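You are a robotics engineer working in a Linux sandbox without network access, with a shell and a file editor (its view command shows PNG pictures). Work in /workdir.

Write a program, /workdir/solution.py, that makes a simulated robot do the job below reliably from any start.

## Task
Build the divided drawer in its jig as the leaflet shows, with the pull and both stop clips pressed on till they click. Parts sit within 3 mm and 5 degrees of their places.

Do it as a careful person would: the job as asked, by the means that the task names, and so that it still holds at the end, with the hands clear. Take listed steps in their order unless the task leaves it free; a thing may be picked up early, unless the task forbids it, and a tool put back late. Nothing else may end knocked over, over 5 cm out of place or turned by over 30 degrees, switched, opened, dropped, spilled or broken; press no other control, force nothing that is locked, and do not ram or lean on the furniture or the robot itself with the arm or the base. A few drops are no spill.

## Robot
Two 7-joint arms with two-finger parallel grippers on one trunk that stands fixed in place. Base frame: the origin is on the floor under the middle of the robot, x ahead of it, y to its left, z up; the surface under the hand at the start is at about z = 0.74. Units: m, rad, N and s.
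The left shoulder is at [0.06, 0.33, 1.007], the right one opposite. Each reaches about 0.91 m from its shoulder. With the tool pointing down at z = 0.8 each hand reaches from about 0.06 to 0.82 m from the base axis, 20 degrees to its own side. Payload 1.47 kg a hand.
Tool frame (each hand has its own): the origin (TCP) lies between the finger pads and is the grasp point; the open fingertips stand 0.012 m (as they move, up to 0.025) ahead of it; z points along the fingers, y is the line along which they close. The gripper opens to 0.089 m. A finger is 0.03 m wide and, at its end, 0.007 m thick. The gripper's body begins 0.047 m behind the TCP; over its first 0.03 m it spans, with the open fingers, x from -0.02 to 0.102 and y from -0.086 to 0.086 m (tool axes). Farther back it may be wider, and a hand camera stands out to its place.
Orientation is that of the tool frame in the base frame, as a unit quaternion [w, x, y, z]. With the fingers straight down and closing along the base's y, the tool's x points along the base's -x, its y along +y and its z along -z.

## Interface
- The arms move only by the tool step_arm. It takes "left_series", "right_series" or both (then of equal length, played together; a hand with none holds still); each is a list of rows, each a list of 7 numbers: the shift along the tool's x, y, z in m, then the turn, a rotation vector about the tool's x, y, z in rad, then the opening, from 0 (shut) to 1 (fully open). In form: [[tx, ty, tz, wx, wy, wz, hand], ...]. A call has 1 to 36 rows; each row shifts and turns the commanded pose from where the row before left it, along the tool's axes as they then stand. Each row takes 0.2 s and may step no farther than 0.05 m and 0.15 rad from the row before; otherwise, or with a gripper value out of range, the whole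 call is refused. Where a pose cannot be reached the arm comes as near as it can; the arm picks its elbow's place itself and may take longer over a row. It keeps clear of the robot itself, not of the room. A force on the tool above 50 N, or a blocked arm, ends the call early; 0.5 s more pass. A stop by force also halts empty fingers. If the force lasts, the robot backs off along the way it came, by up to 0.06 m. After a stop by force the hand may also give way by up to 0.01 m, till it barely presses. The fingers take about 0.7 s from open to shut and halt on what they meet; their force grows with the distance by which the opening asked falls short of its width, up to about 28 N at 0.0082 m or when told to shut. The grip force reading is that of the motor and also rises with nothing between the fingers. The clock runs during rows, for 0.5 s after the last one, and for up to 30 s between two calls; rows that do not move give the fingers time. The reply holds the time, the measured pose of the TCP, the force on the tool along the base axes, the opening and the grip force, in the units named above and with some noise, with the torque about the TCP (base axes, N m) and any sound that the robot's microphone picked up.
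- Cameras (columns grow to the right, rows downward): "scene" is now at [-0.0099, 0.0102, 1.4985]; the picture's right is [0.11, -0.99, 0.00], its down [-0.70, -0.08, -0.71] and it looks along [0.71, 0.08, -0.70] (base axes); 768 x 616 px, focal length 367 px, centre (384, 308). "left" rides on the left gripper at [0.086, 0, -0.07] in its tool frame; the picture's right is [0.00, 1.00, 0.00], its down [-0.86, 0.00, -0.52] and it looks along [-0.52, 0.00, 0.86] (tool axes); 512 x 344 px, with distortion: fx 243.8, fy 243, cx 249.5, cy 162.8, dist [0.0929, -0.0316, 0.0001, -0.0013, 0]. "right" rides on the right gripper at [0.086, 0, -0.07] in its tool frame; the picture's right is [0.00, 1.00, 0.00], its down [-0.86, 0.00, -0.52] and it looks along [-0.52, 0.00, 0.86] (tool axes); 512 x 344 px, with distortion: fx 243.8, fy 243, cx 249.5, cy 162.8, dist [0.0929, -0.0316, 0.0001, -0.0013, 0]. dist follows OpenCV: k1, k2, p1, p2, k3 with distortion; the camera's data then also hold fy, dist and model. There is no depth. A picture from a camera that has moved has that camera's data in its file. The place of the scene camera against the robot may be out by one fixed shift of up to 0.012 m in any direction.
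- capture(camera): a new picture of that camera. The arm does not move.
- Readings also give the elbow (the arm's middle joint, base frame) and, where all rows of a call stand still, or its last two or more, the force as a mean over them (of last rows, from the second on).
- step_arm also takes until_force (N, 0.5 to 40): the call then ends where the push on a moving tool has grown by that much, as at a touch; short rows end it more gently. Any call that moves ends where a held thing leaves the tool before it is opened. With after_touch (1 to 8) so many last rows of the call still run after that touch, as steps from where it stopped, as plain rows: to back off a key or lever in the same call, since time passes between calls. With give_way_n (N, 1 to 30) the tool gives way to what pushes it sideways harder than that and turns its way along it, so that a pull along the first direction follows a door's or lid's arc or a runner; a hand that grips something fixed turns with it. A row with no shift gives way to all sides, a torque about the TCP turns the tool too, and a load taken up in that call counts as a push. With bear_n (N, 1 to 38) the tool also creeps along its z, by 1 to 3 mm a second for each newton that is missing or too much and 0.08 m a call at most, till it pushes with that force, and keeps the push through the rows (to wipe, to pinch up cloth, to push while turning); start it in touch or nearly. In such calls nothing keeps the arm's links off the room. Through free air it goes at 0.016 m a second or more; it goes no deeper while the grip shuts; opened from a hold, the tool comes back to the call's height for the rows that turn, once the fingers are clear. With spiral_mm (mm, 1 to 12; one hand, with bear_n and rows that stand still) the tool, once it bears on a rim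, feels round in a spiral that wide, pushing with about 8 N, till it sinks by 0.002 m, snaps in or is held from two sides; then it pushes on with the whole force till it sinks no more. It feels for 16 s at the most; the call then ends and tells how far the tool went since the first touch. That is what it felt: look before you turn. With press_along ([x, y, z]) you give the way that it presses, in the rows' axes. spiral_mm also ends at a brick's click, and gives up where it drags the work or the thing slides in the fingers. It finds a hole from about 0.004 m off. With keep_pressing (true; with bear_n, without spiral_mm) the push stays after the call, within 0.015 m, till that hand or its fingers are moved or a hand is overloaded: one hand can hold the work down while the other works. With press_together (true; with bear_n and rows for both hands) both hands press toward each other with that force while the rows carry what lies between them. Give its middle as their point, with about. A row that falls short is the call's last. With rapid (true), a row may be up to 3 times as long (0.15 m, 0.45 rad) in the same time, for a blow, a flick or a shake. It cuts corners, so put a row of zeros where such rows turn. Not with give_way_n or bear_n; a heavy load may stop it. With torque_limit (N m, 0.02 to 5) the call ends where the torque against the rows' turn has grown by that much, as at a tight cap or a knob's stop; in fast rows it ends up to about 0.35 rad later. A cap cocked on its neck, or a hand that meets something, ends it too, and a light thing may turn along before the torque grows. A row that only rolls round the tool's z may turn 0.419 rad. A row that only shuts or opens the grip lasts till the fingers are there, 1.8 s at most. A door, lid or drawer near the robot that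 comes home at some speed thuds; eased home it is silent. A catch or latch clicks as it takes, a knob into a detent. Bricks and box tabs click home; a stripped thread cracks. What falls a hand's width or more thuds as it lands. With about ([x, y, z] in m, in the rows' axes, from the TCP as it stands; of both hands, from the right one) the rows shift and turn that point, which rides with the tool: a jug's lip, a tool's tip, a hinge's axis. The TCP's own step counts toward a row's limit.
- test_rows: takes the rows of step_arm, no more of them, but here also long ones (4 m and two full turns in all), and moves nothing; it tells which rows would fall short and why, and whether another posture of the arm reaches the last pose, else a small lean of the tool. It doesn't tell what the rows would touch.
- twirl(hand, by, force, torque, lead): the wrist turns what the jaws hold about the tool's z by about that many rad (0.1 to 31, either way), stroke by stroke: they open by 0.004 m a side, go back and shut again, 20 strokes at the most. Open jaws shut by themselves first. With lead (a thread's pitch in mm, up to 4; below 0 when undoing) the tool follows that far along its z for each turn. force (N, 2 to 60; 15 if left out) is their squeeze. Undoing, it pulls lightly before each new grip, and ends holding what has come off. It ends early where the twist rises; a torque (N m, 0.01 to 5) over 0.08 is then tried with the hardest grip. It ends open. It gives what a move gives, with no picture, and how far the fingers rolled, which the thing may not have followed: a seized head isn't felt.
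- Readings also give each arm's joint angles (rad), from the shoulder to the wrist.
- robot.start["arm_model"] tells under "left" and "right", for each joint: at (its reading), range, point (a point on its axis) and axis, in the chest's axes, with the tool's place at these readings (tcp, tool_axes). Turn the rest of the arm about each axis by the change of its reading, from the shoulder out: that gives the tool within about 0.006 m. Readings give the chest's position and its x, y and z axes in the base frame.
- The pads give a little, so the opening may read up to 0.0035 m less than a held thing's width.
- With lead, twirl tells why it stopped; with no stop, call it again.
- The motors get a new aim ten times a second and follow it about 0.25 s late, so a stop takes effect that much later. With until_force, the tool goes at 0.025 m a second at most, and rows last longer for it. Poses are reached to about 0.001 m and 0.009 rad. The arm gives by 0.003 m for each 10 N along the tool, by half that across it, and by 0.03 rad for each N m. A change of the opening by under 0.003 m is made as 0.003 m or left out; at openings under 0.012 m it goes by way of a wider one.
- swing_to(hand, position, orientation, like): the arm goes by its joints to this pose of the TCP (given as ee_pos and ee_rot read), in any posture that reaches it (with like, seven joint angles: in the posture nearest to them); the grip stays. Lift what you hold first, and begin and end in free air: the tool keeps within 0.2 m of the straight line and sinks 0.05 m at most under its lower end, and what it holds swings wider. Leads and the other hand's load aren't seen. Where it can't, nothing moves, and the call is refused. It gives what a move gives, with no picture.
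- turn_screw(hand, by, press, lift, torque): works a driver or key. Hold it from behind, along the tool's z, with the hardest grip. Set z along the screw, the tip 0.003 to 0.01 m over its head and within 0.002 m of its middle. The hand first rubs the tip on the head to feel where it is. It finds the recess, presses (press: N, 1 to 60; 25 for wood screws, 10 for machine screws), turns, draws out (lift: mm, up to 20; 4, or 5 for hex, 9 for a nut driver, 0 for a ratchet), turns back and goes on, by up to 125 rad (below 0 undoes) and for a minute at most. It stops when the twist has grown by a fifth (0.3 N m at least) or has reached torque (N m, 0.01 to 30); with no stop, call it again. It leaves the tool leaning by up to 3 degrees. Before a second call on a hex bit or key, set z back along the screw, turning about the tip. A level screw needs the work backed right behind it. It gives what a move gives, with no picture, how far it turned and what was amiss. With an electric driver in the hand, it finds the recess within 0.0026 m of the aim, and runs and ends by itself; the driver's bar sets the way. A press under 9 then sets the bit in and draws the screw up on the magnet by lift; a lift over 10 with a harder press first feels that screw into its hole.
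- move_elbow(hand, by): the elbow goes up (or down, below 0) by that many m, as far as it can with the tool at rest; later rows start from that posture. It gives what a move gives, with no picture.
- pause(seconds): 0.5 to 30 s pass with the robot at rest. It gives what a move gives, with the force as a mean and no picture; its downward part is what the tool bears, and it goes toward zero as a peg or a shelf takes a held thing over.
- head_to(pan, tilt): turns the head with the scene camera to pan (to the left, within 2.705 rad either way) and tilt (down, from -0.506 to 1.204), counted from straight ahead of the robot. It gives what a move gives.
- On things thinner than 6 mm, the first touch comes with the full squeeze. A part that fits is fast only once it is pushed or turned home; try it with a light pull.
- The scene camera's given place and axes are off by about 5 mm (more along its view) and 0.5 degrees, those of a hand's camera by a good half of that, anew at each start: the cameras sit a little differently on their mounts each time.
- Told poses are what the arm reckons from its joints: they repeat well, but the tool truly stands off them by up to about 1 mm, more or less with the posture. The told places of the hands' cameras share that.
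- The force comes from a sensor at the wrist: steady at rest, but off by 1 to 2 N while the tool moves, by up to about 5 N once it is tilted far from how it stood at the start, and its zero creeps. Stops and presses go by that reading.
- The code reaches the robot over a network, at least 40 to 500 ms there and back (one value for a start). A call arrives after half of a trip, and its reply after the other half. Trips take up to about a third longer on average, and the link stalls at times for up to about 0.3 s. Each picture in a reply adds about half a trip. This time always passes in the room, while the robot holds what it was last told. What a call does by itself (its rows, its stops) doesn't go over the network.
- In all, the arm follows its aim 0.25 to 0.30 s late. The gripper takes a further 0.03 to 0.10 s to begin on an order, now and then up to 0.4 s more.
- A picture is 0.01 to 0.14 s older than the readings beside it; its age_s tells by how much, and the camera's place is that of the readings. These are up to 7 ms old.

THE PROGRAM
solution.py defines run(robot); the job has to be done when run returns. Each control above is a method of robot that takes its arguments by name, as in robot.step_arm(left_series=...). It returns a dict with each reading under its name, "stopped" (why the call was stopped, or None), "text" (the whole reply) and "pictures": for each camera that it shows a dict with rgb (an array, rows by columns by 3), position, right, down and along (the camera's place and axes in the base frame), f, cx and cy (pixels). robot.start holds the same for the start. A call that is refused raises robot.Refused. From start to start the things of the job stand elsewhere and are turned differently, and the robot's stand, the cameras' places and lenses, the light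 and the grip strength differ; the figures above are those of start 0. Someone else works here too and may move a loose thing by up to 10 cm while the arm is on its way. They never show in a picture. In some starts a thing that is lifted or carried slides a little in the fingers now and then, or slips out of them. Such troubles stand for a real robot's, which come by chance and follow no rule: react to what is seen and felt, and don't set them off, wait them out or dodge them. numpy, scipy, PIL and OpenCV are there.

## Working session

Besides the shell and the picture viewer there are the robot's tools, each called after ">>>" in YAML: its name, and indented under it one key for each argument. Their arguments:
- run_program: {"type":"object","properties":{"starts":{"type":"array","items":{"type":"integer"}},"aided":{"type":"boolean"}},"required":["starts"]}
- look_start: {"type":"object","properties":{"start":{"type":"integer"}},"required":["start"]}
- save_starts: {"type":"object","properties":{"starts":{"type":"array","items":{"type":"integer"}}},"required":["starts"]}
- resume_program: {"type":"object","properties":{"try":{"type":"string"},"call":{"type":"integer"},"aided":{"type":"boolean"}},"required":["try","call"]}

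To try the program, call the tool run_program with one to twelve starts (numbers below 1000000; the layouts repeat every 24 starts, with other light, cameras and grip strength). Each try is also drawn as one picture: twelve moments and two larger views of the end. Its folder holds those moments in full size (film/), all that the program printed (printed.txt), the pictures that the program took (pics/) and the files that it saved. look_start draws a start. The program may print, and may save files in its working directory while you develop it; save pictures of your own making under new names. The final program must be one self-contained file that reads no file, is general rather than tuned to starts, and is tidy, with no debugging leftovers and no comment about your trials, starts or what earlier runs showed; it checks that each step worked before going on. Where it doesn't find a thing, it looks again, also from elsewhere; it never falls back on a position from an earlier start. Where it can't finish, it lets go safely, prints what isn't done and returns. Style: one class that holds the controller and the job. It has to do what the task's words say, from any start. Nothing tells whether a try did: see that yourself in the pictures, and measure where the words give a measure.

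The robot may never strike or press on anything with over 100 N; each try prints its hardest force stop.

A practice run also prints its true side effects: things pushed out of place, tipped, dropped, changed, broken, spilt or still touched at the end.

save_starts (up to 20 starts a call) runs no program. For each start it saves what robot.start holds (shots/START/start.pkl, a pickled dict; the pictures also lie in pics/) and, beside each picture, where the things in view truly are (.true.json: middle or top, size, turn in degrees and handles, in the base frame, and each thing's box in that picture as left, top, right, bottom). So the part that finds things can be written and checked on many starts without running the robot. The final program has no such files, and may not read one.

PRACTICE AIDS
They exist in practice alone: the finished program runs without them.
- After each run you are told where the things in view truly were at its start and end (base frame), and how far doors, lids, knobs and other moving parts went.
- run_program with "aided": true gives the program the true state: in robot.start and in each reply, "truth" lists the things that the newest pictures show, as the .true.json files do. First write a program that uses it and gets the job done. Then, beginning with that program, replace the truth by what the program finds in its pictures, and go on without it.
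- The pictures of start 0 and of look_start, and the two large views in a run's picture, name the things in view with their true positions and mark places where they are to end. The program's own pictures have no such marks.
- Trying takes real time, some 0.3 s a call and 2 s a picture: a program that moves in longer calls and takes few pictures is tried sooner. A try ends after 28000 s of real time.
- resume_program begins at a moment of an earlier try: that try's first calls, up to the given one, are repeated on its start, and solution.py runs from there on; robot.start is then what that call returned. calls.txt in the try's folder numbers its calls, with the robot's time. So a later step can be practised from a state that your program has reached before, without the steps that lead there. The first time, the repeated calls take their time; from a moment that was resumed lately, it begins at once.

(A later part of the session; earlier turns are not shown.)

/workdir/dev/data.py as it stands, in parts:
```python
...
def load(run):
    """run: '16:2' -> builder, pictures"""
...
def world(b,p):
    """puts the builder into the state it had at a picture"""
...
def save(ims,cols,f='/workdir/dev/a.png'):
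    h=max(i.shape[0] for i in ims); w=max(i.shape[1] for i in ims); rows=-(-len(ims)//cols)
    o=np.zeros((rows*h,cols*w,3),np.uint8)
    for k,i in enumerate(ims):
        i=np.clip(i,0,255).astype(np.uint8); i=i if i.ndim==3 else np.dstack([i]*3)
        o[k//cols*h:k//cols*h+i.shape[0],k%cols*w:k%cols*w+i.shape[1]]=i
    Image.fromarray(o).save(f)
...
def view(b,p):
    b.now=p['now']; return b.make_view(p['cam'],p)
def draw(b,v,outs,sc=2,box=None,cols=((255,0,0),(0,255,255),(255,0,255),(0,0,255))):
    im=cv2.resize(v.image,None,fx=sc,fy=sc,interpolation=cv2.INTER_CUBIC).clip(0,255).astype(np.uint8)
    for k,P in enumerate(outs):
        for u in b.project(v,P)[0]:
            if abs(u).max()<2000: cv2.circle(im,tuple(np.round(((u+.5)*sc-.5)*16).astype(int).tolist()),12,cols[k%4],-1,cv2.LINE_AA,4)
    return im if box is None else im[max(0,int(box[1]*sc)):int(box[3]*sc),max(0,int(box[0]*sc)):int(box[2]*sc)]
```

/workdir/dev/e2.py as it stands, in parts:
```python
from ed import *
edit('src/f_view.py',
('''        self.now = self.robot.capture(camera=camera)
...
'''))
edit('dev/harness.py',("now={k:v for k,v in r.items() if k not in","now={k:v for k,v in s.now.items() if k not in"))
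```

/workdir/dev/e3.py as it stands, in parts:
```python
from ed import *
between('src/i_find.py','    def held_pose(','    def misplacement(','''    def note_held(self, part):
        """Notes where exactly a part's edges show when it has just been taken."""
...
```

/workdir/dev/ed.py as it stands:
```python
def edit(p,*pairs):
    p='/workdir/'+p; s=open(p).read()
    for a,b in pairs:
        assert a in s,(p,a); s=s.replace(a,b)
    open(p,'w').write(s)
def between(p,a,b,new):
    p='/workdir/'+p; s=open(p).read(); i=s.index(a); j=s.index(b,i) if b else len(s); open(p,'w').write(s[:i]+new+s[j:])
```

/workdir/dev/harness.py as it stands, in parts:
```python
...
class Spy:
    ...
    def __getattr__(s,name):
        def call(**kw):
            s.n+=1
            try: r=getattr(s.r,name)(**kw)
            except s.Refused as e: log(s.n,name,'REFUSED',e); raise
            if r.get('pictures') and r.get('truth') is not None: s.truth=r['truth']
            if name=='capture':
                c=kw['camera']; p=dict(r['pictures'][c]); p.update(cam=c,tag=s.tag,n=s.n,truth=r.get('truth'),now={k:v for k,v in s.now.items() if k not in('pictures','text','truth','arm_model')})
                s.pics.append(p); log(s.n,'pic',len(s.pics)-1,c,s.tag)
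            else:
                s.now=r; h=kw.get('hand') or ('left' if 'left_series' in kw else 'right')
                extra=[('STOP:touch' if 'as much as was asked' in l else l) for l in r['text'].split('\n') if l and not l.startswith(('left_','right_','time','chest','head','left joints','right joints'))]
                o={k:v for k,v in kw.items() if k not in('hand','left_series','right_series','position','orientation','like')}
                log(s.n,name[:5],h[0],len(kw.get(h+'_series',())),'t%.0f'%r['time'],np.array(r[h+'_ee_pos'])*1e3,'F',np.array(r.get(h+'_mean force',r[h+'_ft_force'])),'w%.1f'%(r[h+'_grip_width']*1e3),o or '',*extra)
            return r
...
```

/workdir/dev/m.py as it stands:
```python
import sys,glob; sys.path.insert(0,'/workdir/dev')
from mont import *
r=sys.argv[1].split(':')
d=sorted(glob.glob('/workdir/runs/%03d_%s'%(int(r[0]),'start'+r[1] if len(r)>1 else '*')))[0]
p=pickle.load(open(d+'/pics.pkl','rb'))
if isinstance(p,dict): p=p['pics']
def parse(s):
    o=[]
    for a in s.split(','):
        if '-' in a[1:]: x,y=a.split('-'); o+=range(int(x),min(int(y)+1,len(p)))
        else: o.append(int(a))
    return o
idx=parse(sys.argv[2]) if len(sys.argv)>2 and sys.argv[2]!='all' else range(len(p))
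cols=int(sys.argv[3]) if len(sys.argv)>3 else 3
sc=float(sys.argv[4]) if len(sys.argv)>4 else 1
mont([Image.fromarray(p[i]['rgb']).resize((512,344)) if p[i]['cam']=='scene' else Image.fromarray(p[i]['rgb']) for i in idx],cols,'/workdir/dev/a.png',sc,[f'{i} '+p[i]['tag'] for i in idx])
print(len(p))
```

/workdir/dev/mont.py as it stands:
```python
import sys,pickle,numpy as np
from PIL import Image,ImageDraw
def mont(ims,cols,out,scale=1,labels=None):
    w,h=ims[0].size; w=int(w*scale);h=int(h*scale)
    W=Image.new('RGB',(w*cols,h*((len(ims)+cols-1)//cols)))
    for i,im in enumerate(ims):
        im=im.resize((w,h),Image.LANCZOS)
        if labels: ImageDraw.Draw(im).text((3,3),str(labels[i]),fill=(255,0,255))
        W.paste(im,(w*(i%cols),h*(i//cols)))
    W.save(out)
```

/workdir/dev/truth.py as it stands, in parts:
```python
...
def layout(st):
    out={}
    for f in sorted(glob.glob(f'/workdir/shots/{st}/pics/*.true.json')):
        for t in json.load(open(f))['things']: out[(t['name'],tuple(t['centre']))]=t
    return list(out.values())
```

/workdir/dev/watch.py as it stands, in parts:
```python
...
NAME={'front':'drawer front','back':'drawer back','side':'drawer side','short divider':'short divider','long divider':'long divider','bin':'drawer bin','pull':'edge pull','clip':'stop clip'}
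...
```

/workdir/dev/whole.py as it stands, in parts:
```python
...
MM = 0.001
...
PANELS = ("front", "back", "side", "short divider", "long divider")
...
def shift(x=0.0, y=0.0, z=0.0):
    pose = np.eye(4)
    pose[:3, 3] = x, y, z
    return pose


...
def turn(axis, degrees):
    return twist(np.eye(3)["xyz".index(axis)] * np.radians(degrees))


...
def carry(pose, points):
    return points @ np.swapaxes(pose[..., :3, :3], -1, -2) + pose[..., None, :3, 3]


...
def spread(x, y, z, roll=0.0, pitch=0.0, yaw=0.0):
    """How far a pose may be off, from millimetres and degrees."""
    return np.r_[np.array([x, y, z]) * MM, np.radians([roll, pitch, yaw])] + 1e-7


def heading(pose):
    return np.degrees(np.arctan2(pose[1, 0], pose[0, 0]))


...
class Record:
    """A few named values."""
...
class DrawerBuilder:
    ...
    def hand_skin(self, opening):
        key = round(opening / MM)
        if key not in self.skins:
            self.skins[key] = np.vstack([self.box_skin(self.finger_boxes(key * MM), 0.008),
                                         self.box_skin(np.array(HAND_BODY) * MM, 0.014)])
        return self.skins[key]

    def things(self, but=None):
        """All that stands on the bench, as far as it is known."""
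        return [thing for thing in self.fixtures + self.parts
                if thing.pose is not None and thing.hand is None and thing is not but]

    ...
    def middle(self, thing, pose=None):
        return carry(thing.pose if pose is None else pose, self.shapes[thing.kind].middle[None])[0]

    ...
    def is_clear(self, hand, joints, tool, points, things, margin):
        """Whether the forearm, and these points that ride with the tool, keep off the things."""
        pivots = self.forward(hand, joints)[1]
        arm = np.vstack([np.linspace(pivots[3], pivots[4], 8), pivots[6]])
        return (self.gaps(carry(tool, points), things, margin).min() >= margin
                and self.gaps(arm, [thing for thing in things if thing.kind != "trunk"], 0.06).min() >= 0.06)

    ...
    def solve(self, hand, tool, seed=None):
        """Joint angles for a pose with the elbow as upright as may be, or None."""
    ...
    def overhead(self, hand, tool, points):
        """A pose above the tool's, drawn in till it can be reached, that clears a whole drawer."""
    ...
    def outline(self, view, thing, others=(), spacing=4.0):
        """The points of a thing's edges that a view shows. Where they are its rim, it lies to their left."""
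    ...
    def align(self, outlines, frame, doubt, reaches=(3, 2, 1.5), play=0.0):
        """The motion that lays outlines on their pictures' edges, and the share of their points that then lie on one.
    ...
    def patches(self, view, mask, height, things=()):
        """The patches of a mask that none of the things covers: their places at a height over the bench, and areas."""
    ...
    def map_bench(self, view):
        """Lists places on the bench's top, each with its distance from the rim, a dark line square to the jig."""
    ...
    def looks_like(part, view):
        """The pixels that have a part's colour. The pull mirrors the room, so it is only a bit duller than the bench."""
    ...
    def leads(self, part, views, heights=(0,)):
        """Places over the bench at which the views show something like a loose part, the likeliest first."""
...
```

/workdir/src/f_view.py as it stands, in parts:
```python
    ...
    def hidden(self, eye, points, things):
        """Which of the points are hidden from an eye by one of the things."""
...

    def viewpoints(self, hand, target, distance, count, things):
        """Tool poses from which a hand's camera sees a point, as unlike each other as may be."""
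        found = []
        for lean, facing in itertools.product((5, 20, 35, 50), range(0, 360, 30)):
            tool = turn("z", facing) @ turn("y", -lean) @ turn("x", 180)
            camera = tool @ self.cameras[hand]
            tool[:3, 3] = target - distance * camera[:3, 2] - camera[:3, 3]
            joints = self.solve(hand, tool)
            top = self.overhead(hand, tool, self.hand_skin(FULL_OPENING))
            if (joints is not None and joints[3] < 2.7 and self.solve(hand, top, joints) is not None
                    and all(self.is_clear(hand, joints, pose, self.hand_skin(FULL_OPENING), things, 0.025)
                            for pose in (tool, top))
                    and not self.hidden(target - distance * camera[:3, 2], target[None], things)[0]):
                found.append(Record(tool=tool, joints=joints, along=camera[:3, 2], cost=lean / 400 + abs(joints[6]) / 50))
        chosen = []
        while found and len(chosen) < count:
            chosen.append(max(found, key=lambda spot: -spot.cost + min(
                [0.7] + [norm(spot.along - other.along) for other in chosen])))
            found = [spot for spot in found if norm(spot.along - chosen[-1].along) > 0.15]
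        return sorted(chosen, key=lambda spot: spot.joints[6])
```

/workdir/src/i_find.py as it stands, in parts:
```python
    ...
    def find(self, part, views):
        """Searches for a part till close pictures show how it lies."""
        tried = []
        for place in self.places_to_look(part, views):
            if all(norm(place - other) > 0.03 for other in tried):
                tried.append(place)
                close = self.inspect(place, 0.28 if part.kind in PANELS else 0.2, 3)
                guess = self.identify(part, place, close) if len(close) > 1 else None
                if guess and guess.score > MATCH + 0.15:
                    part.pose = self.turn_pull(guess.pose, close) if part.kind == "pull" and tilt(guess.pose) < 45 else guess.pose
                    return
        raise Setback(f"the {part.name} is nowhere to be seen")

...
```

```bash
cd /workdir && ls runs; for f in runs/01[1-8]*/log.txt; do grep -n -B7 -A0 "slipped" $f | grep -vE "pic|truth|held off|LOOK" | sed -E "s#^#$(echo $f | cut -d/ -f2) #; s/F \[[^]]*\] //; s/ +/ /g" | cut -c1-130 | tail -n 60 | awk '{print}' ; grep -A12 "slipped" $f | grep "   find" | cut -c1-200; done 2>/dev/null | grep -E "slipped|find|left the|w0\.[0-9] " | cut -c1-210
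```

```text
002_start1
004_start1
005_start1
006_start1
007_start13
008_start13
009_start1
010_start1
011_start10
011_start20
011_start3
011_start6
012_start1
012_start9
013_start10
014_start10
015_start13
015_start18
015_start3
015_start9
016_start11
016_start13
016_start19
016_start2
016_start20
016_start21
016_start4
016_start8
017_start13
017_start20
017_start9
018_start13
018_start20
018_start9
016_start11 187-162 step_ l 5 t313 [700. 344.6 841.5] w0.0 stopped in row 5 (left hand): the held thing left the tool; the command
016_start11 188:SETBACK front the front slipped out of the fingers
   find [{'name': 'drawer front', 'centre': [0.696, 0.345, 0.778], 'size': [0.3, 0.016, 0.068], 'yaw': 0.0, 'tilt': 0, 'foot_top_z': [0.744, 0.812]}]
016_start13 378-327 swing l 0 t565 [699.7 345. 881.2] w0.0 stopped (left hand): the held thing left the tool; the commanded pose i
016_start13 379:SETBACK near long divider the near long divider slipped out of the fingers
   find [{'name': 'long divider', 'centre': [0.701, 0.344, 0.765], 'size': [0.264, 0.008, 0.042], 'yaw': 0.0, 'tilt': 0, 'foot_top_z': [0.744, 0.786]}]
016_start19 315-270 step_ l 5 t466 [693.6 249. 876.2] w0.0 stopped in row 4 (left hand): the held thing left the tool; the command
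016_start19 316:SETBACK far long divider the far long divider slipped out of the fingers
   find [{'name': 'long divider', 'centre': [0.7, 0.247, 0.765], 'size': [0.264, 0.008, 0.042], 'yaw': 0.0, 'tilt': 0, 'foot_top_z': [0.744, 0.786]}]
016_start2 389-332 swing r 0 t605 [ 662.7 -285.7 902.4] w0.0 heard: thud stopped (right hand): the held thing left the tool; the c
016_start2 390:SETBACK yellow bin the yellow bin slipped out of the fingers
016_start2 415-353 swing r 0 t644 [ 828.3 -245.7 907. ] w0.0 heard: thud stopped (right hand): the held thing left the tool; the c
016_start2 416:SETBACK blue bin the blue bin slipped out of the fingers
   find [{'name': 'drawer bin', 'centre': [0.672, -0.367, 0.768], 'size': [0.076, 0.05, 0.044], 'yaw': 125.0, 'tilt': 91, 'foot_top_z': [0.74, 0.796]}]
   find [{'name': 'drawer bin', 'centre': [0.672, -0.367, 0.768], 'size': [0.076, 0.05, 0.044], 'yaw': 125.0, 'tilt': 91, 'foot_top_z': [0.74, 0.796]}, {'name': 'drawer bin', 'centre': [0.864, -0.32, 
016_start4 255-218 step_ r 5 t350 [ 605.3 -192.4 881.1] w0.0 stopped in row 5 (right hand): the held thing left the tool; the comm
016_start4 256:SETBACK right short divider the right short divider slipped out of the fingers
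016_start4 362-305 step_ l 5 t492 [600.3 345. 814.8] w0.0 stopped in row 5 (left hand): the held thing left the tool; the commande
016_start4 363:SETBACK near long divider the near long divider slipped out of the fingers
   find [{'name': 'short divider', 'centre': [0.607, -0.192, 0.765], 'size': [0.192, 0.008, 0.042], 'yaw': 0.0, 'tilt': 0, 'foot_top_z': [0.744, 0.786]}]
   find [{'name': 'long divider', 'centre': [0.598, 0.345, 0.765], 'size': [0.264, 0.008, 0.042], 'yaw': 0.0, 'tilt': 0, 'foot_top_z': [0.744, 0.786]}]
016_start8 151-136 step_ l 5 t245 [696.4 445. 849.1] w0.0 stopped in row 1 (left hand): the held thing left the tool; the commande
016_start8 152:SETBACK back the back slipped out of the fingers
   find [{'name': 'drawer back', 'centre': [0.697, 0.445, 0.778], 'size': [0.3, 0.016, 0.068], 'yaw': 0.0, 'tilt': 0, 'foot_top_z': [0.744, 0.812]}]
018_start13 461-404 step_ r 8 t785 [ 714.9 -112.8 887.1] w0.0 heard: thud stopped in row 4 (right hand): the held thing left the t
018_start13 462:SETBACK the right short divider slipped out of the fingers
```

```bash
cd /workdir && sed -n '/^MOVE right short divider/,/SETBACK/p' runs/018_start13/log.txt | cut -c1-150; python3 dev/m.py 18:13 70-73 2 1
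```

```text
MOVE right short divider R10
389 swing r 0 t763 [ 392.4 -557.6 1050.2] F [ 0.9  0.4 -0.6] w60.0 
390 swing r 0 t764 [ 594.9 -434.7  989.2] F [ 1.1  1.  -0.1] w60.0 
391 swing r 0 t766 [ 703.4 -190.6  872.4] F [0.8 0.8 0.2] w60.0 
392 step_ r 2 t768 [ 704.1 -191.5  871.8] F [ 1.   0.8 -0.3] w88.8 
393 pic 67 right take:right short divider < make_move:right short divider < advance:right short divider
LOOK right short divider 1 score 1.70 moved [-1.4  0.2 -0. ] at [ 704. -191.  765.] yaw 179.9 tilt 0.0 | truth-est [ 1.2 -0.9 -0. ] yaw 0.0 tilt 0
394 step_ r 1 t770 [ 704.1 -191.5  871.9] F [ 1.   0.7 -0.2] w23.6 
395 step_ r 5 t772 [ 702.5 -191.2  817.2] F [ 1.1  0.8 -0.1] w23.6 
396 pic 68 right take:right short divider < make_move:right short divider < advance:right short divider
LOOK right short divider 2 score 1.80 moved [ 0.2 -0.4 -0. ] at [ 704. -191.  765.] yaw 179.9 tilt 0.0 | truth-est [ 0.9 -0.5 -0. ] yaw 0.0 tilt 0
397 step_ r 3 t774 [ 702.4 -191.1  817.1] F [ 1.1  0.9 -0.2] w23.6 
398 step_ r 9 t776 [ 702.8 -191.4  782.5] F [ 0.8  0.4 -0.9] w23.6 {'until_force': 6}
399 step_ r 2 t778 [ 702.9 -191.4  782.9] F [ 0.9  0.4 -0.8] w23.6 
400 step_ r 3 t779 [ 702.8 -191.4  782.7] F [ 0.9  0.4 -0.8] w7.9 
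401 pic 69 right held_pose:right short divider < take:right short divider < make_move:right short divider
402 step_ r 5 t782 [ 702.3 -191.9  817.4] F [ 1.   0.1 -0.6] w7.9 
403 step_ r 5 t784 [ 702.1 -191.2  885.1] F [ 1.1  0.4 -0.9] w7.9 
404 step_ r 8 t785 [ 714.9 -112.8  887.1] F [ 1.1  0.3 -0.4] w0.0  heard: thud stopped in row 4 (right hand): the held thing left the tool; the comman
SETBACK the right short divider slipped out of the fingers
90
```

View /workdir/dev/a.png

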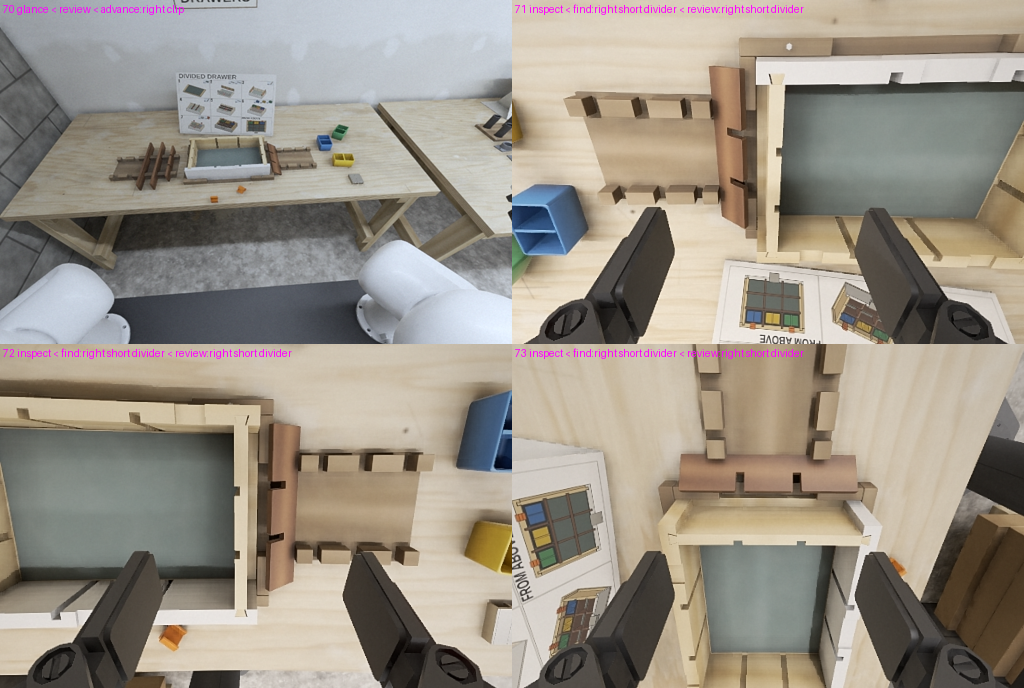

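```bash
cd /workdir/dev && grep -E "pic|IDENT|LEAF" ../runs/018_start9/log.txt | cut -c1-70 | awk '{printf "%s;", ($2=="pic")? $3 substr($4,1,1):$0}' | cut -c1-1200; cat > t6.py <<'E'
from data import *
b,P=load('18:9'); world(b,P[-1]); b.mounts=P[-1]['mounts']; v=view(b,P[0]); b.map_bench(v); v=view(b,P[0])
for p in (b.parts[8],b.parts[13]):
    p.pose=None; print(p.name,[np.round(x*1e3) for x in b.leads(p,[v])],[(np.round(q.place*1e3),round(q.area*1e6)) for q in b.patches(v,b.looks_like(p,v),.014) if q.area<.01][:8])
print(b.bare.min(0),b.bare.max(0))
im=draw(b,v,[np.c_[b.bare[:,:2],np.full(len(b.bare),.74)][b.bare[:,2]<.015]],2,(150,130,768,400)); save([im],1)
E
python3 t6.py
```

```text
0s;LEAFLET (array([928.3,  -5.3, 740. ]), np.float64(-105.1));1l;2l;3l;4l;5l;6l;7l;8r;9r;10r;11r;12r;13r;14r;LEAFLET (array([919.4,  -2.8, 740. ]), np.float64(-105.6));15r;16r;17r;18r;IDENT green bin from [711. -71. 760.] pics [16, 17, 18] score -0.13 at;19r;20r;21r;22r;23r;IDENT green bin from [ 890. -291.  792.] pics [21, 22, 23] score 2.65 ;24r;25r;26r;IDENT yellow bin from [ 546. -371.  762.] pics [24, 25, 26] score 2.34;27r;28r;29r;IDENT blue bin from [ 928. -472.  762.] pics [27, 28, 29] score 2.66 a;30r;31r;32r;IDENT pull from [ 557. -567.  747.] pics [30, 31, 32] score 1.50 at [ ;33r;34r;35r;IDENT left clip from [ 682. -252.  754.] pics [33, 34, 35] score 2.07 ;36r;37r;38r;39r;IDENT right clip from [711. -71. 760.] pics [37, 38, 39] score -0.71 a;40r;41r;42l;43l;44r;45r;46l;47l;48r;49r;50l;51l;52r;53r;54l;55l;56r;57r;58l;59l;60r;61r;62l;63l;64r;65r;
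green bin [array([ 899., -329.,  762.])] [(array([1174., -258.,  754.]), 222), (array([1150., -163.,  754.]), 211), (array([1027.,    2.,  754.]), 227), (array([ 981., -123.,  754.]), 592), (array([ 909., -332.,  754.]), 8231)]
right clip [array([ 853., -577.,  754.])] [(array([ 853., -577.,  754.]), 313), (array([ 679., -249.,  754.]), 356)]
[ 0.48 -0.82  0.  ] [1.16 0.67 0.34]
```

View /workdir/dev/a.png

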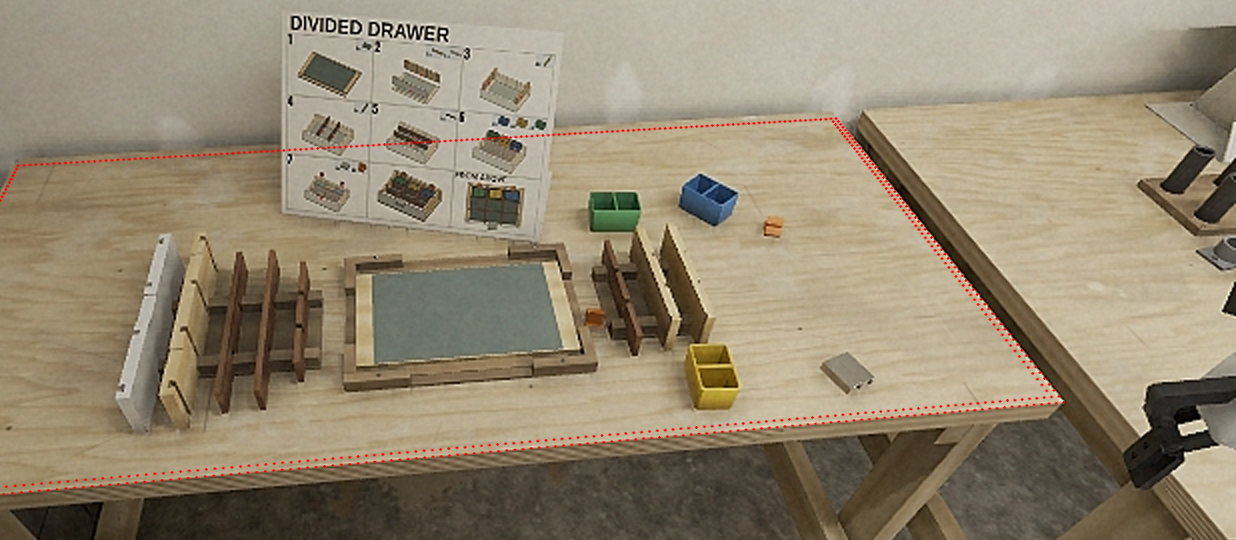

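```bash
cd /workdir/dev && cat > e4.py <<'E'
from ed import *
between('src/f_view.py','    def viewpoints(',None,'''    def viewpoints(self, hand, target, distance, count, things):
        """Tool poses from which a hand's camera sees a point, as unlike each other as may be."""
        found, skin = [], self.hand_skin(FULL_OPENING)
        for lean, facing in itertools.product((5, 20, 35, 50), range(0, 360, 30)):
            tool = turn("z", facing) @ turn("y", -lean) @ turn("x", 180)
            camera = tool @ self.cameras[hand]
            for extra in (0, 0.05, 0.1, 0.17):
                eye = target - (distance + extra) * camera[:3, 2]
                tool[:3, 3] = eye - camera[:3, 3]
                joints, top = self.solve(hand, tool), self.overhead(hand, tool, skin)
                if (joints is not None and joints[3] < 2.7 and self.solve(hand, top, joints) is not None
                        and all(self.is_clear(hand, joints, pose, skin, things, 0.025) for pose in (tool, top))
                        and not self.hidden(eye, target[None], things)[0]):
                    cost = lean / 400 + abs(joints[6]) / 50 + 3 * extra
                    found.append(Record(tool=tool, joints=joints, along=camera[:3, 2], cost=cost))
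                    break
        chosen = []
        while found and len(chosen) < count:
            chosen.append(max(found, key=lambda spot: -spot.cost + min(
                [0.7] + [norm(spot.along - other.along) for other in chosen])))
            found = [spot for spot in found if norm(spot.along - chosen[-1].along) > 0.15]
        return sorted(chosen, key=lambda spot: spot.joints[6])

''')
edit('src/i_find.py',("if len(close) > 1 else None","if close else None"))
edit('dev/harness.py',("'w%.1f'%(r[h+'_grip_width']*1e3),o or '',*extra)","'w%.1f'%(r[h+'_grip_width']*1e3),o or '',*extra,*(['T',np.round(np.array(r[h+'_ft_torque'])*100)] if 'until_force' in kw else []))"))
E
python3 e4.py; cat > t6.py <<'E'
from data import *
b,P=load('18:9'); world(b,P[-1]); b.mounts=P[-1]['mounts']
th=b.things()+[Record(kind='bench',pose=shift(z=BENCH+.05))]
for t in [(.853,-.577),(.899,-.329),(.95,-.6),(1.0,-.3),(.86,-.1),(.9,.3),(.5,.6)]:
    t0=time.time(); t=np.r_[t,.755]
    print(t,[[round(norm((s.tool@N0)[:3,3]-t),2) for s in b.viewpoints(h,t,.2,3,th)] for h in HANDS],'%.1fs'%(time.time()-t0))
E
python3 t6.py | sed 's/np.float64//g'
```

```text
[ 0.85 -0.58  0.76] [[], [(0.25), (0.25), (0.2)]] 0.4s
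[ 0.9  -0.33  0.76] [[], []] 0.4s
[ 0.95 -0.6   0.76] [[], [(0.25), (0.25)]] 0.4s
[ 1.   -0.3   0.76] [[], [(0.3), (0.3)]] 0.3s
[ 0.86 -0.1   0.76] [[(0.25), (0.25), (0.25)], [(0.2), (0.25), (0.25)]] 0.4s
[0.9  0.3  0.76] [[(0.25), (0.25), (0.25)], []] 0.4s
[0.5  0.6  0.76] [[(0.2), (0.2), (0.2)], []] 0.5s
```

```bash
cd /workdir/dev && cat > t7.py <<'E'
from data import *
from watch import NAME
ims=[]
for run in sys.argv[1:]:
    b,P=load(run); seen=set(); J=None
    L=PT.layout(int(run.split(':')[1])%24); J=np.array([t for t in L if t['name']=='drawer front'][0]['centre'])+[.01,-.415,0]; J[2]=.74
    for i,p in enumerate(P):
        tag=p['tag']
        if 'look_at_held:' not in tag: continue
        name=tag.split(':')[1].split(' <')[0]
        if name in seen: continue
        seen.add(name); world(b,p); part=next(q for q in b.parts if q.name==name); b.mounts=p['mounts']; v=view(b,p)
        pose=v.tool@part.grip; held=Record(kind=part.kind,pose=pose)
        t=min([t for t in p['truth'] if t['name']==NAME[part.kind]],key=lambda t:norm(t['centre']-b.middle(part,pose)))
        e0=(t['centre']-J)-(b.middle(part,pose)-b.jig.pose[:3,3])
        th=b.things(); near=[x for x in th if x.kind in ('jig','bottom','felt')+PANELS and norm((x.pose-b.jig.pose)[:2,3])<.15]
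        outs=[b.outline(v,x,th+[held],2) for x in near]
        o=Record(view=v,points=np.vstack([x.points for x in outs]),along=np.vstack([x.along for x in outs]))
        fr=shift(*(b.jig.pose@part.place)[:3,3])
        m,sh=b.align([o],fr,spread(2,2,1,0,0,.3),(5,3,2,1.5)); c=(inv(fr)@m@fr)
        print(run,name.ljust(20),'before',(e0*1e3)[:2].round(1),'after',((e0+c[:3,3])*1e3)[:2].round(1),'corr',(c[:3,3]*1e3).round(1),round(heading(c),2),'share %.2f'%sh)
        if name in('back','front','left side','green bin'): ims.append(draw(b,v,[carry(m,o.points)],1))
save(ims[:6],3)
E
python3 t7.py 18:20 18:13
```

```text
18:20 back                 before [0.4 1.4] after [0.3 2.3] corr [-0.1  0.9 -0.9] 0.04 share 0.88
18:20 front                before [0.5 1.6] after [0.9 2.4] corr [0.4 0.8 0.2] -0.24 share 0.88
18:20 left side            before [-0.1  0.2] after [0.1 1.6] corr [ 0.2  1.4 -0.6] 0.01 share 0.81
18:20 right side           before [ 0.3 -0.1] after [ 0.6 -0.7] corr [ 0.3 -0.6  0.1] 0.05 share 0.88
18:20 right short divider  before [ 0.  -0.7] after [0.7 0.6] corr [0.6 1.2 0.8] -0.08 share 0.72
18:20 left short divider   before [-0.7  0.2] after [-0.3  0.5] corr [ 0.5  0.3 -0.1] -0.04 share 0.79
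18:20 far long divider     before [0.3 3. ] after [0.7 2.6] corr [ 0.4 -0.3 -0.5] 0.0 share 0.73
18:20 near long divider    before [0.1 3.1] after [0.3 3.5] corr [ 0.2  0.4 -0.3] 0.01 share 0.71
18:20 green bin            before [0.2 0.2] after [0.1 1.9] corr [-0.1  1.7 -0.3] 0.11 share 0.80
18:20 yellow bin           before [ 1.1 -0.3] after [1.3 1.7] corr [0.2 2.  0.3] 0.13 share 0.76
18:20 blue bin             before [0.2 0.2] after [0.2 1.8] corr [0.  1.6 0.5] -0.01 share 0.80
18:20 pull                 before [ 0.4 -0.1] after [0.8 0.9] corr [0.4 1.  0.6] 0.05 share 0.79
18:20 left clip            before [-0.5  0.4] after [-0.  1.] corr [ 0.5  0.6 -0.4] 0.1 share 0.74
18:20 right clip           before [ 0.2 -0.3] after [-0.2  0.5] corr [-0.4  0.8 -0.2] -0.12 share 0.72
18:13 back                 before [ 0.6 -1.7] after [ 1.3 -0.7] corr [0.7 0.9 0.5] 0.11 share 0.91
18:13 front                before [ 0.5 -0.4] after [1.7 1.2] corr [ 1.2  1.6 -0.1] -0.04 share 0.92
18:13 left side            before [2.8 1.8] after [1.2 1.5] corr [-1.6 -0.3 -0.9] 0.15 share 0.77
18:13 right side           before [-0.6  2. ] after [-0.2 -0.3] corr [ 0.4 -2.3 -0.2] -0.04 share 0.90
```

View /workdir/dev/a.png

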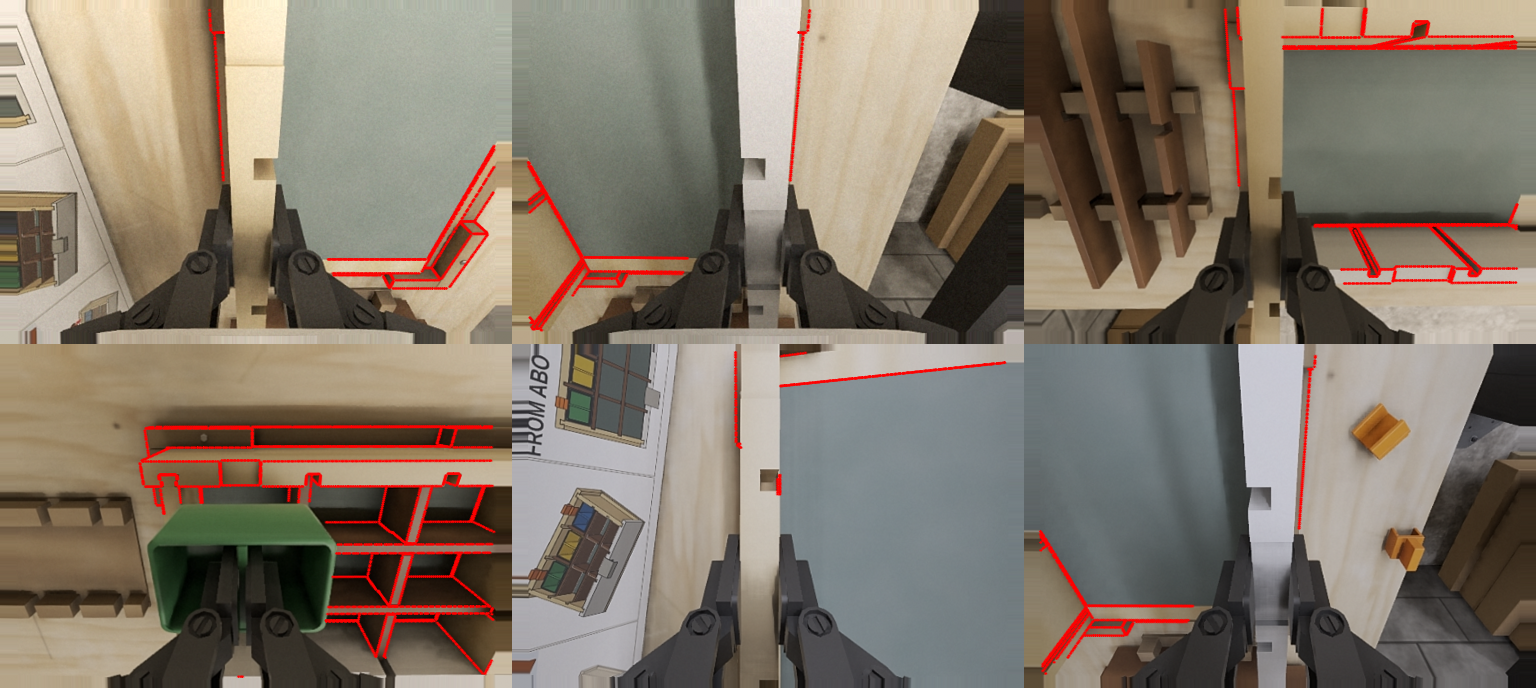

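```bash
cd /workdir/dev && for r in 018_start20 018_start13; do awk '/^MOVE/{if(n)printf "%s:%d ",n,c; n=$2$3; c=0} /until_force.: 3/{c++} END{print n,c}' ../runs/$r/log.txt; done; cat > t8.py <<'E'
from data import *
from watch import NAME
res={}
for run in sys.argv[1:]:
    b,P=load(run)
    for i,p in enumerate(P):
        tag=p['tag']
        if not(tag.startswith('take:') and not P[i-1]['tag'].startswith('take:') and P[i+1]['tag'].startswith('take:')): continue
        name=tag.split(':')[1].split(' <')[0]; world(b,p); part=next(q for q in b.parts if q.name==name); b.mounts=p['mounts']
        if part.kind not in PANELS: continue
        V=[view(b,p),view(b,P[i+1])]; th=b.things(but=part); p0=part.pose
        t=min([t for t in p['truth'] if t['name']==NAME[part.kind]],key=lambda t:norm(t['centre']-b.middle(part)))
        o=[]
        for dz,play in ((0,0),(1,0),(3,0),(0,MM)):
          for vs in (V[:1],V):
            outs=[b.outline(v,part,th,2) for v in vs]
            m=b.align(outs,shift(*b.middle(part)),spread(2,2,dz,0,0,1),(4,3,2,1.5),play)[0]@p0
            o.append((t['centre']-b.middle(part,m))[[0,2]]*1e3)
        print(run,name.ljust(20),p['cam'][0],'%+d'%np.sign(V[0].tool[0,0]),'prior %.1f'%((t['centre']-b.middle(part))[0]*1e3),np.round(np.array(o)[:,0],1),'z',np.round(np.array(o)[4:6,1],1))
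E
python3 t8.py 18:20 18:13
```

```text
backL0:13 frontL0:3 leftside:1 rightside:1 rightshort:1 leftshort:1 farlong:1 nearlong:1 greenbin:1 yellowbin:1 bluebin:1 pullR0:1 leftclip:1 leftclip:1 leftclip:1 rightclip:1 rightclip:7 rightclip:1 rightclip:1 rightclip:2 rightclip:1 rightclip:1 rightclip:0 rightclip:1 rightclip:3 rightclip:1 rightclip:1 rightclip:1 rightclip:1 rightclip:1 rightclip 1
leftclip:0 leftclip:1 backL30s12:18 frontL0:1 leftside:2 rightside:1 rightshort 0
18:20 back                 l +1 prior -1.1 [-1.4 -1.4 -1.5 -1.6 -1.5 -1.6 -1.4 -1.5] z [-0.4 -0.4]
18:20 front                l +1 prior -0.9 [-1.4 -1.3 -1.6 -1.6 -1.6 -1.6 -1.4 -1.5] z [-0.3 -0.5]
18:20 left side            r +1 prior -1.2 [ 0.   0.1  0.1  0.   0.1  0.  -0.2 -0.9] z [-1.2 -1.4]
18:20 right side           r +1 prior -0.9 [-0.   0.1 -0.5 -0.3 -0.9 -0.4 -0.6 -0.5] z [-2.8 -1.4]
18:20 right short divider  r +1 prior -1.0 [-0.3 -0.6 -0.2 -0.4  0.1 -0.  -0.3 -0.4] z [1.5 1.6]
18:20 left short divider   l +1 prior -0.8 [-0.6 -1.2 -0.4 -0.7 -0.1 -0.6 -0.5 -0.7] z [1.7 1.4]
18:20 far long divider     l +1 prior -1.0 [-2.  -2.2 -1.3 -1.1 -0.5 -0.5 -1.3 -1.1] z [1.2 1.1]
18:20 near long divider    l +1 prior -0.9 [-2.4 -2.5 -1.4 -1.8 -0.2 -1.4 -1.4 -1.3] z [1.8 0.7]
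18:13 back                 l +1 prior 0.0 [1.  1.1 1.  1.3 1.  1.3 0.8 1.1] z [-0.7 -0.7]
18:13 front                l +1 prior -0.1 [1.5 1.5 1.  1.1 1.  1.1 0.8 0.9] z [-1.  -0.6]
18:13 left side            r +1 prior -0.3 [1.5 0.5 0.7 0.8 0.7 0.8 0.5 0.6] z [0.8 1. ]
18:13 right side           r +1 prior -0.3 [1.4 0.5 0.3 0.6 0.3 0.6 0.2 0. ] z [-0.5 -0.4]
18:13 right short divider  r +1 prior -0.2 [0.7 0.9 1.  1.1 1.  1.1 0.8 0.9] z [2.1 0.8]
```

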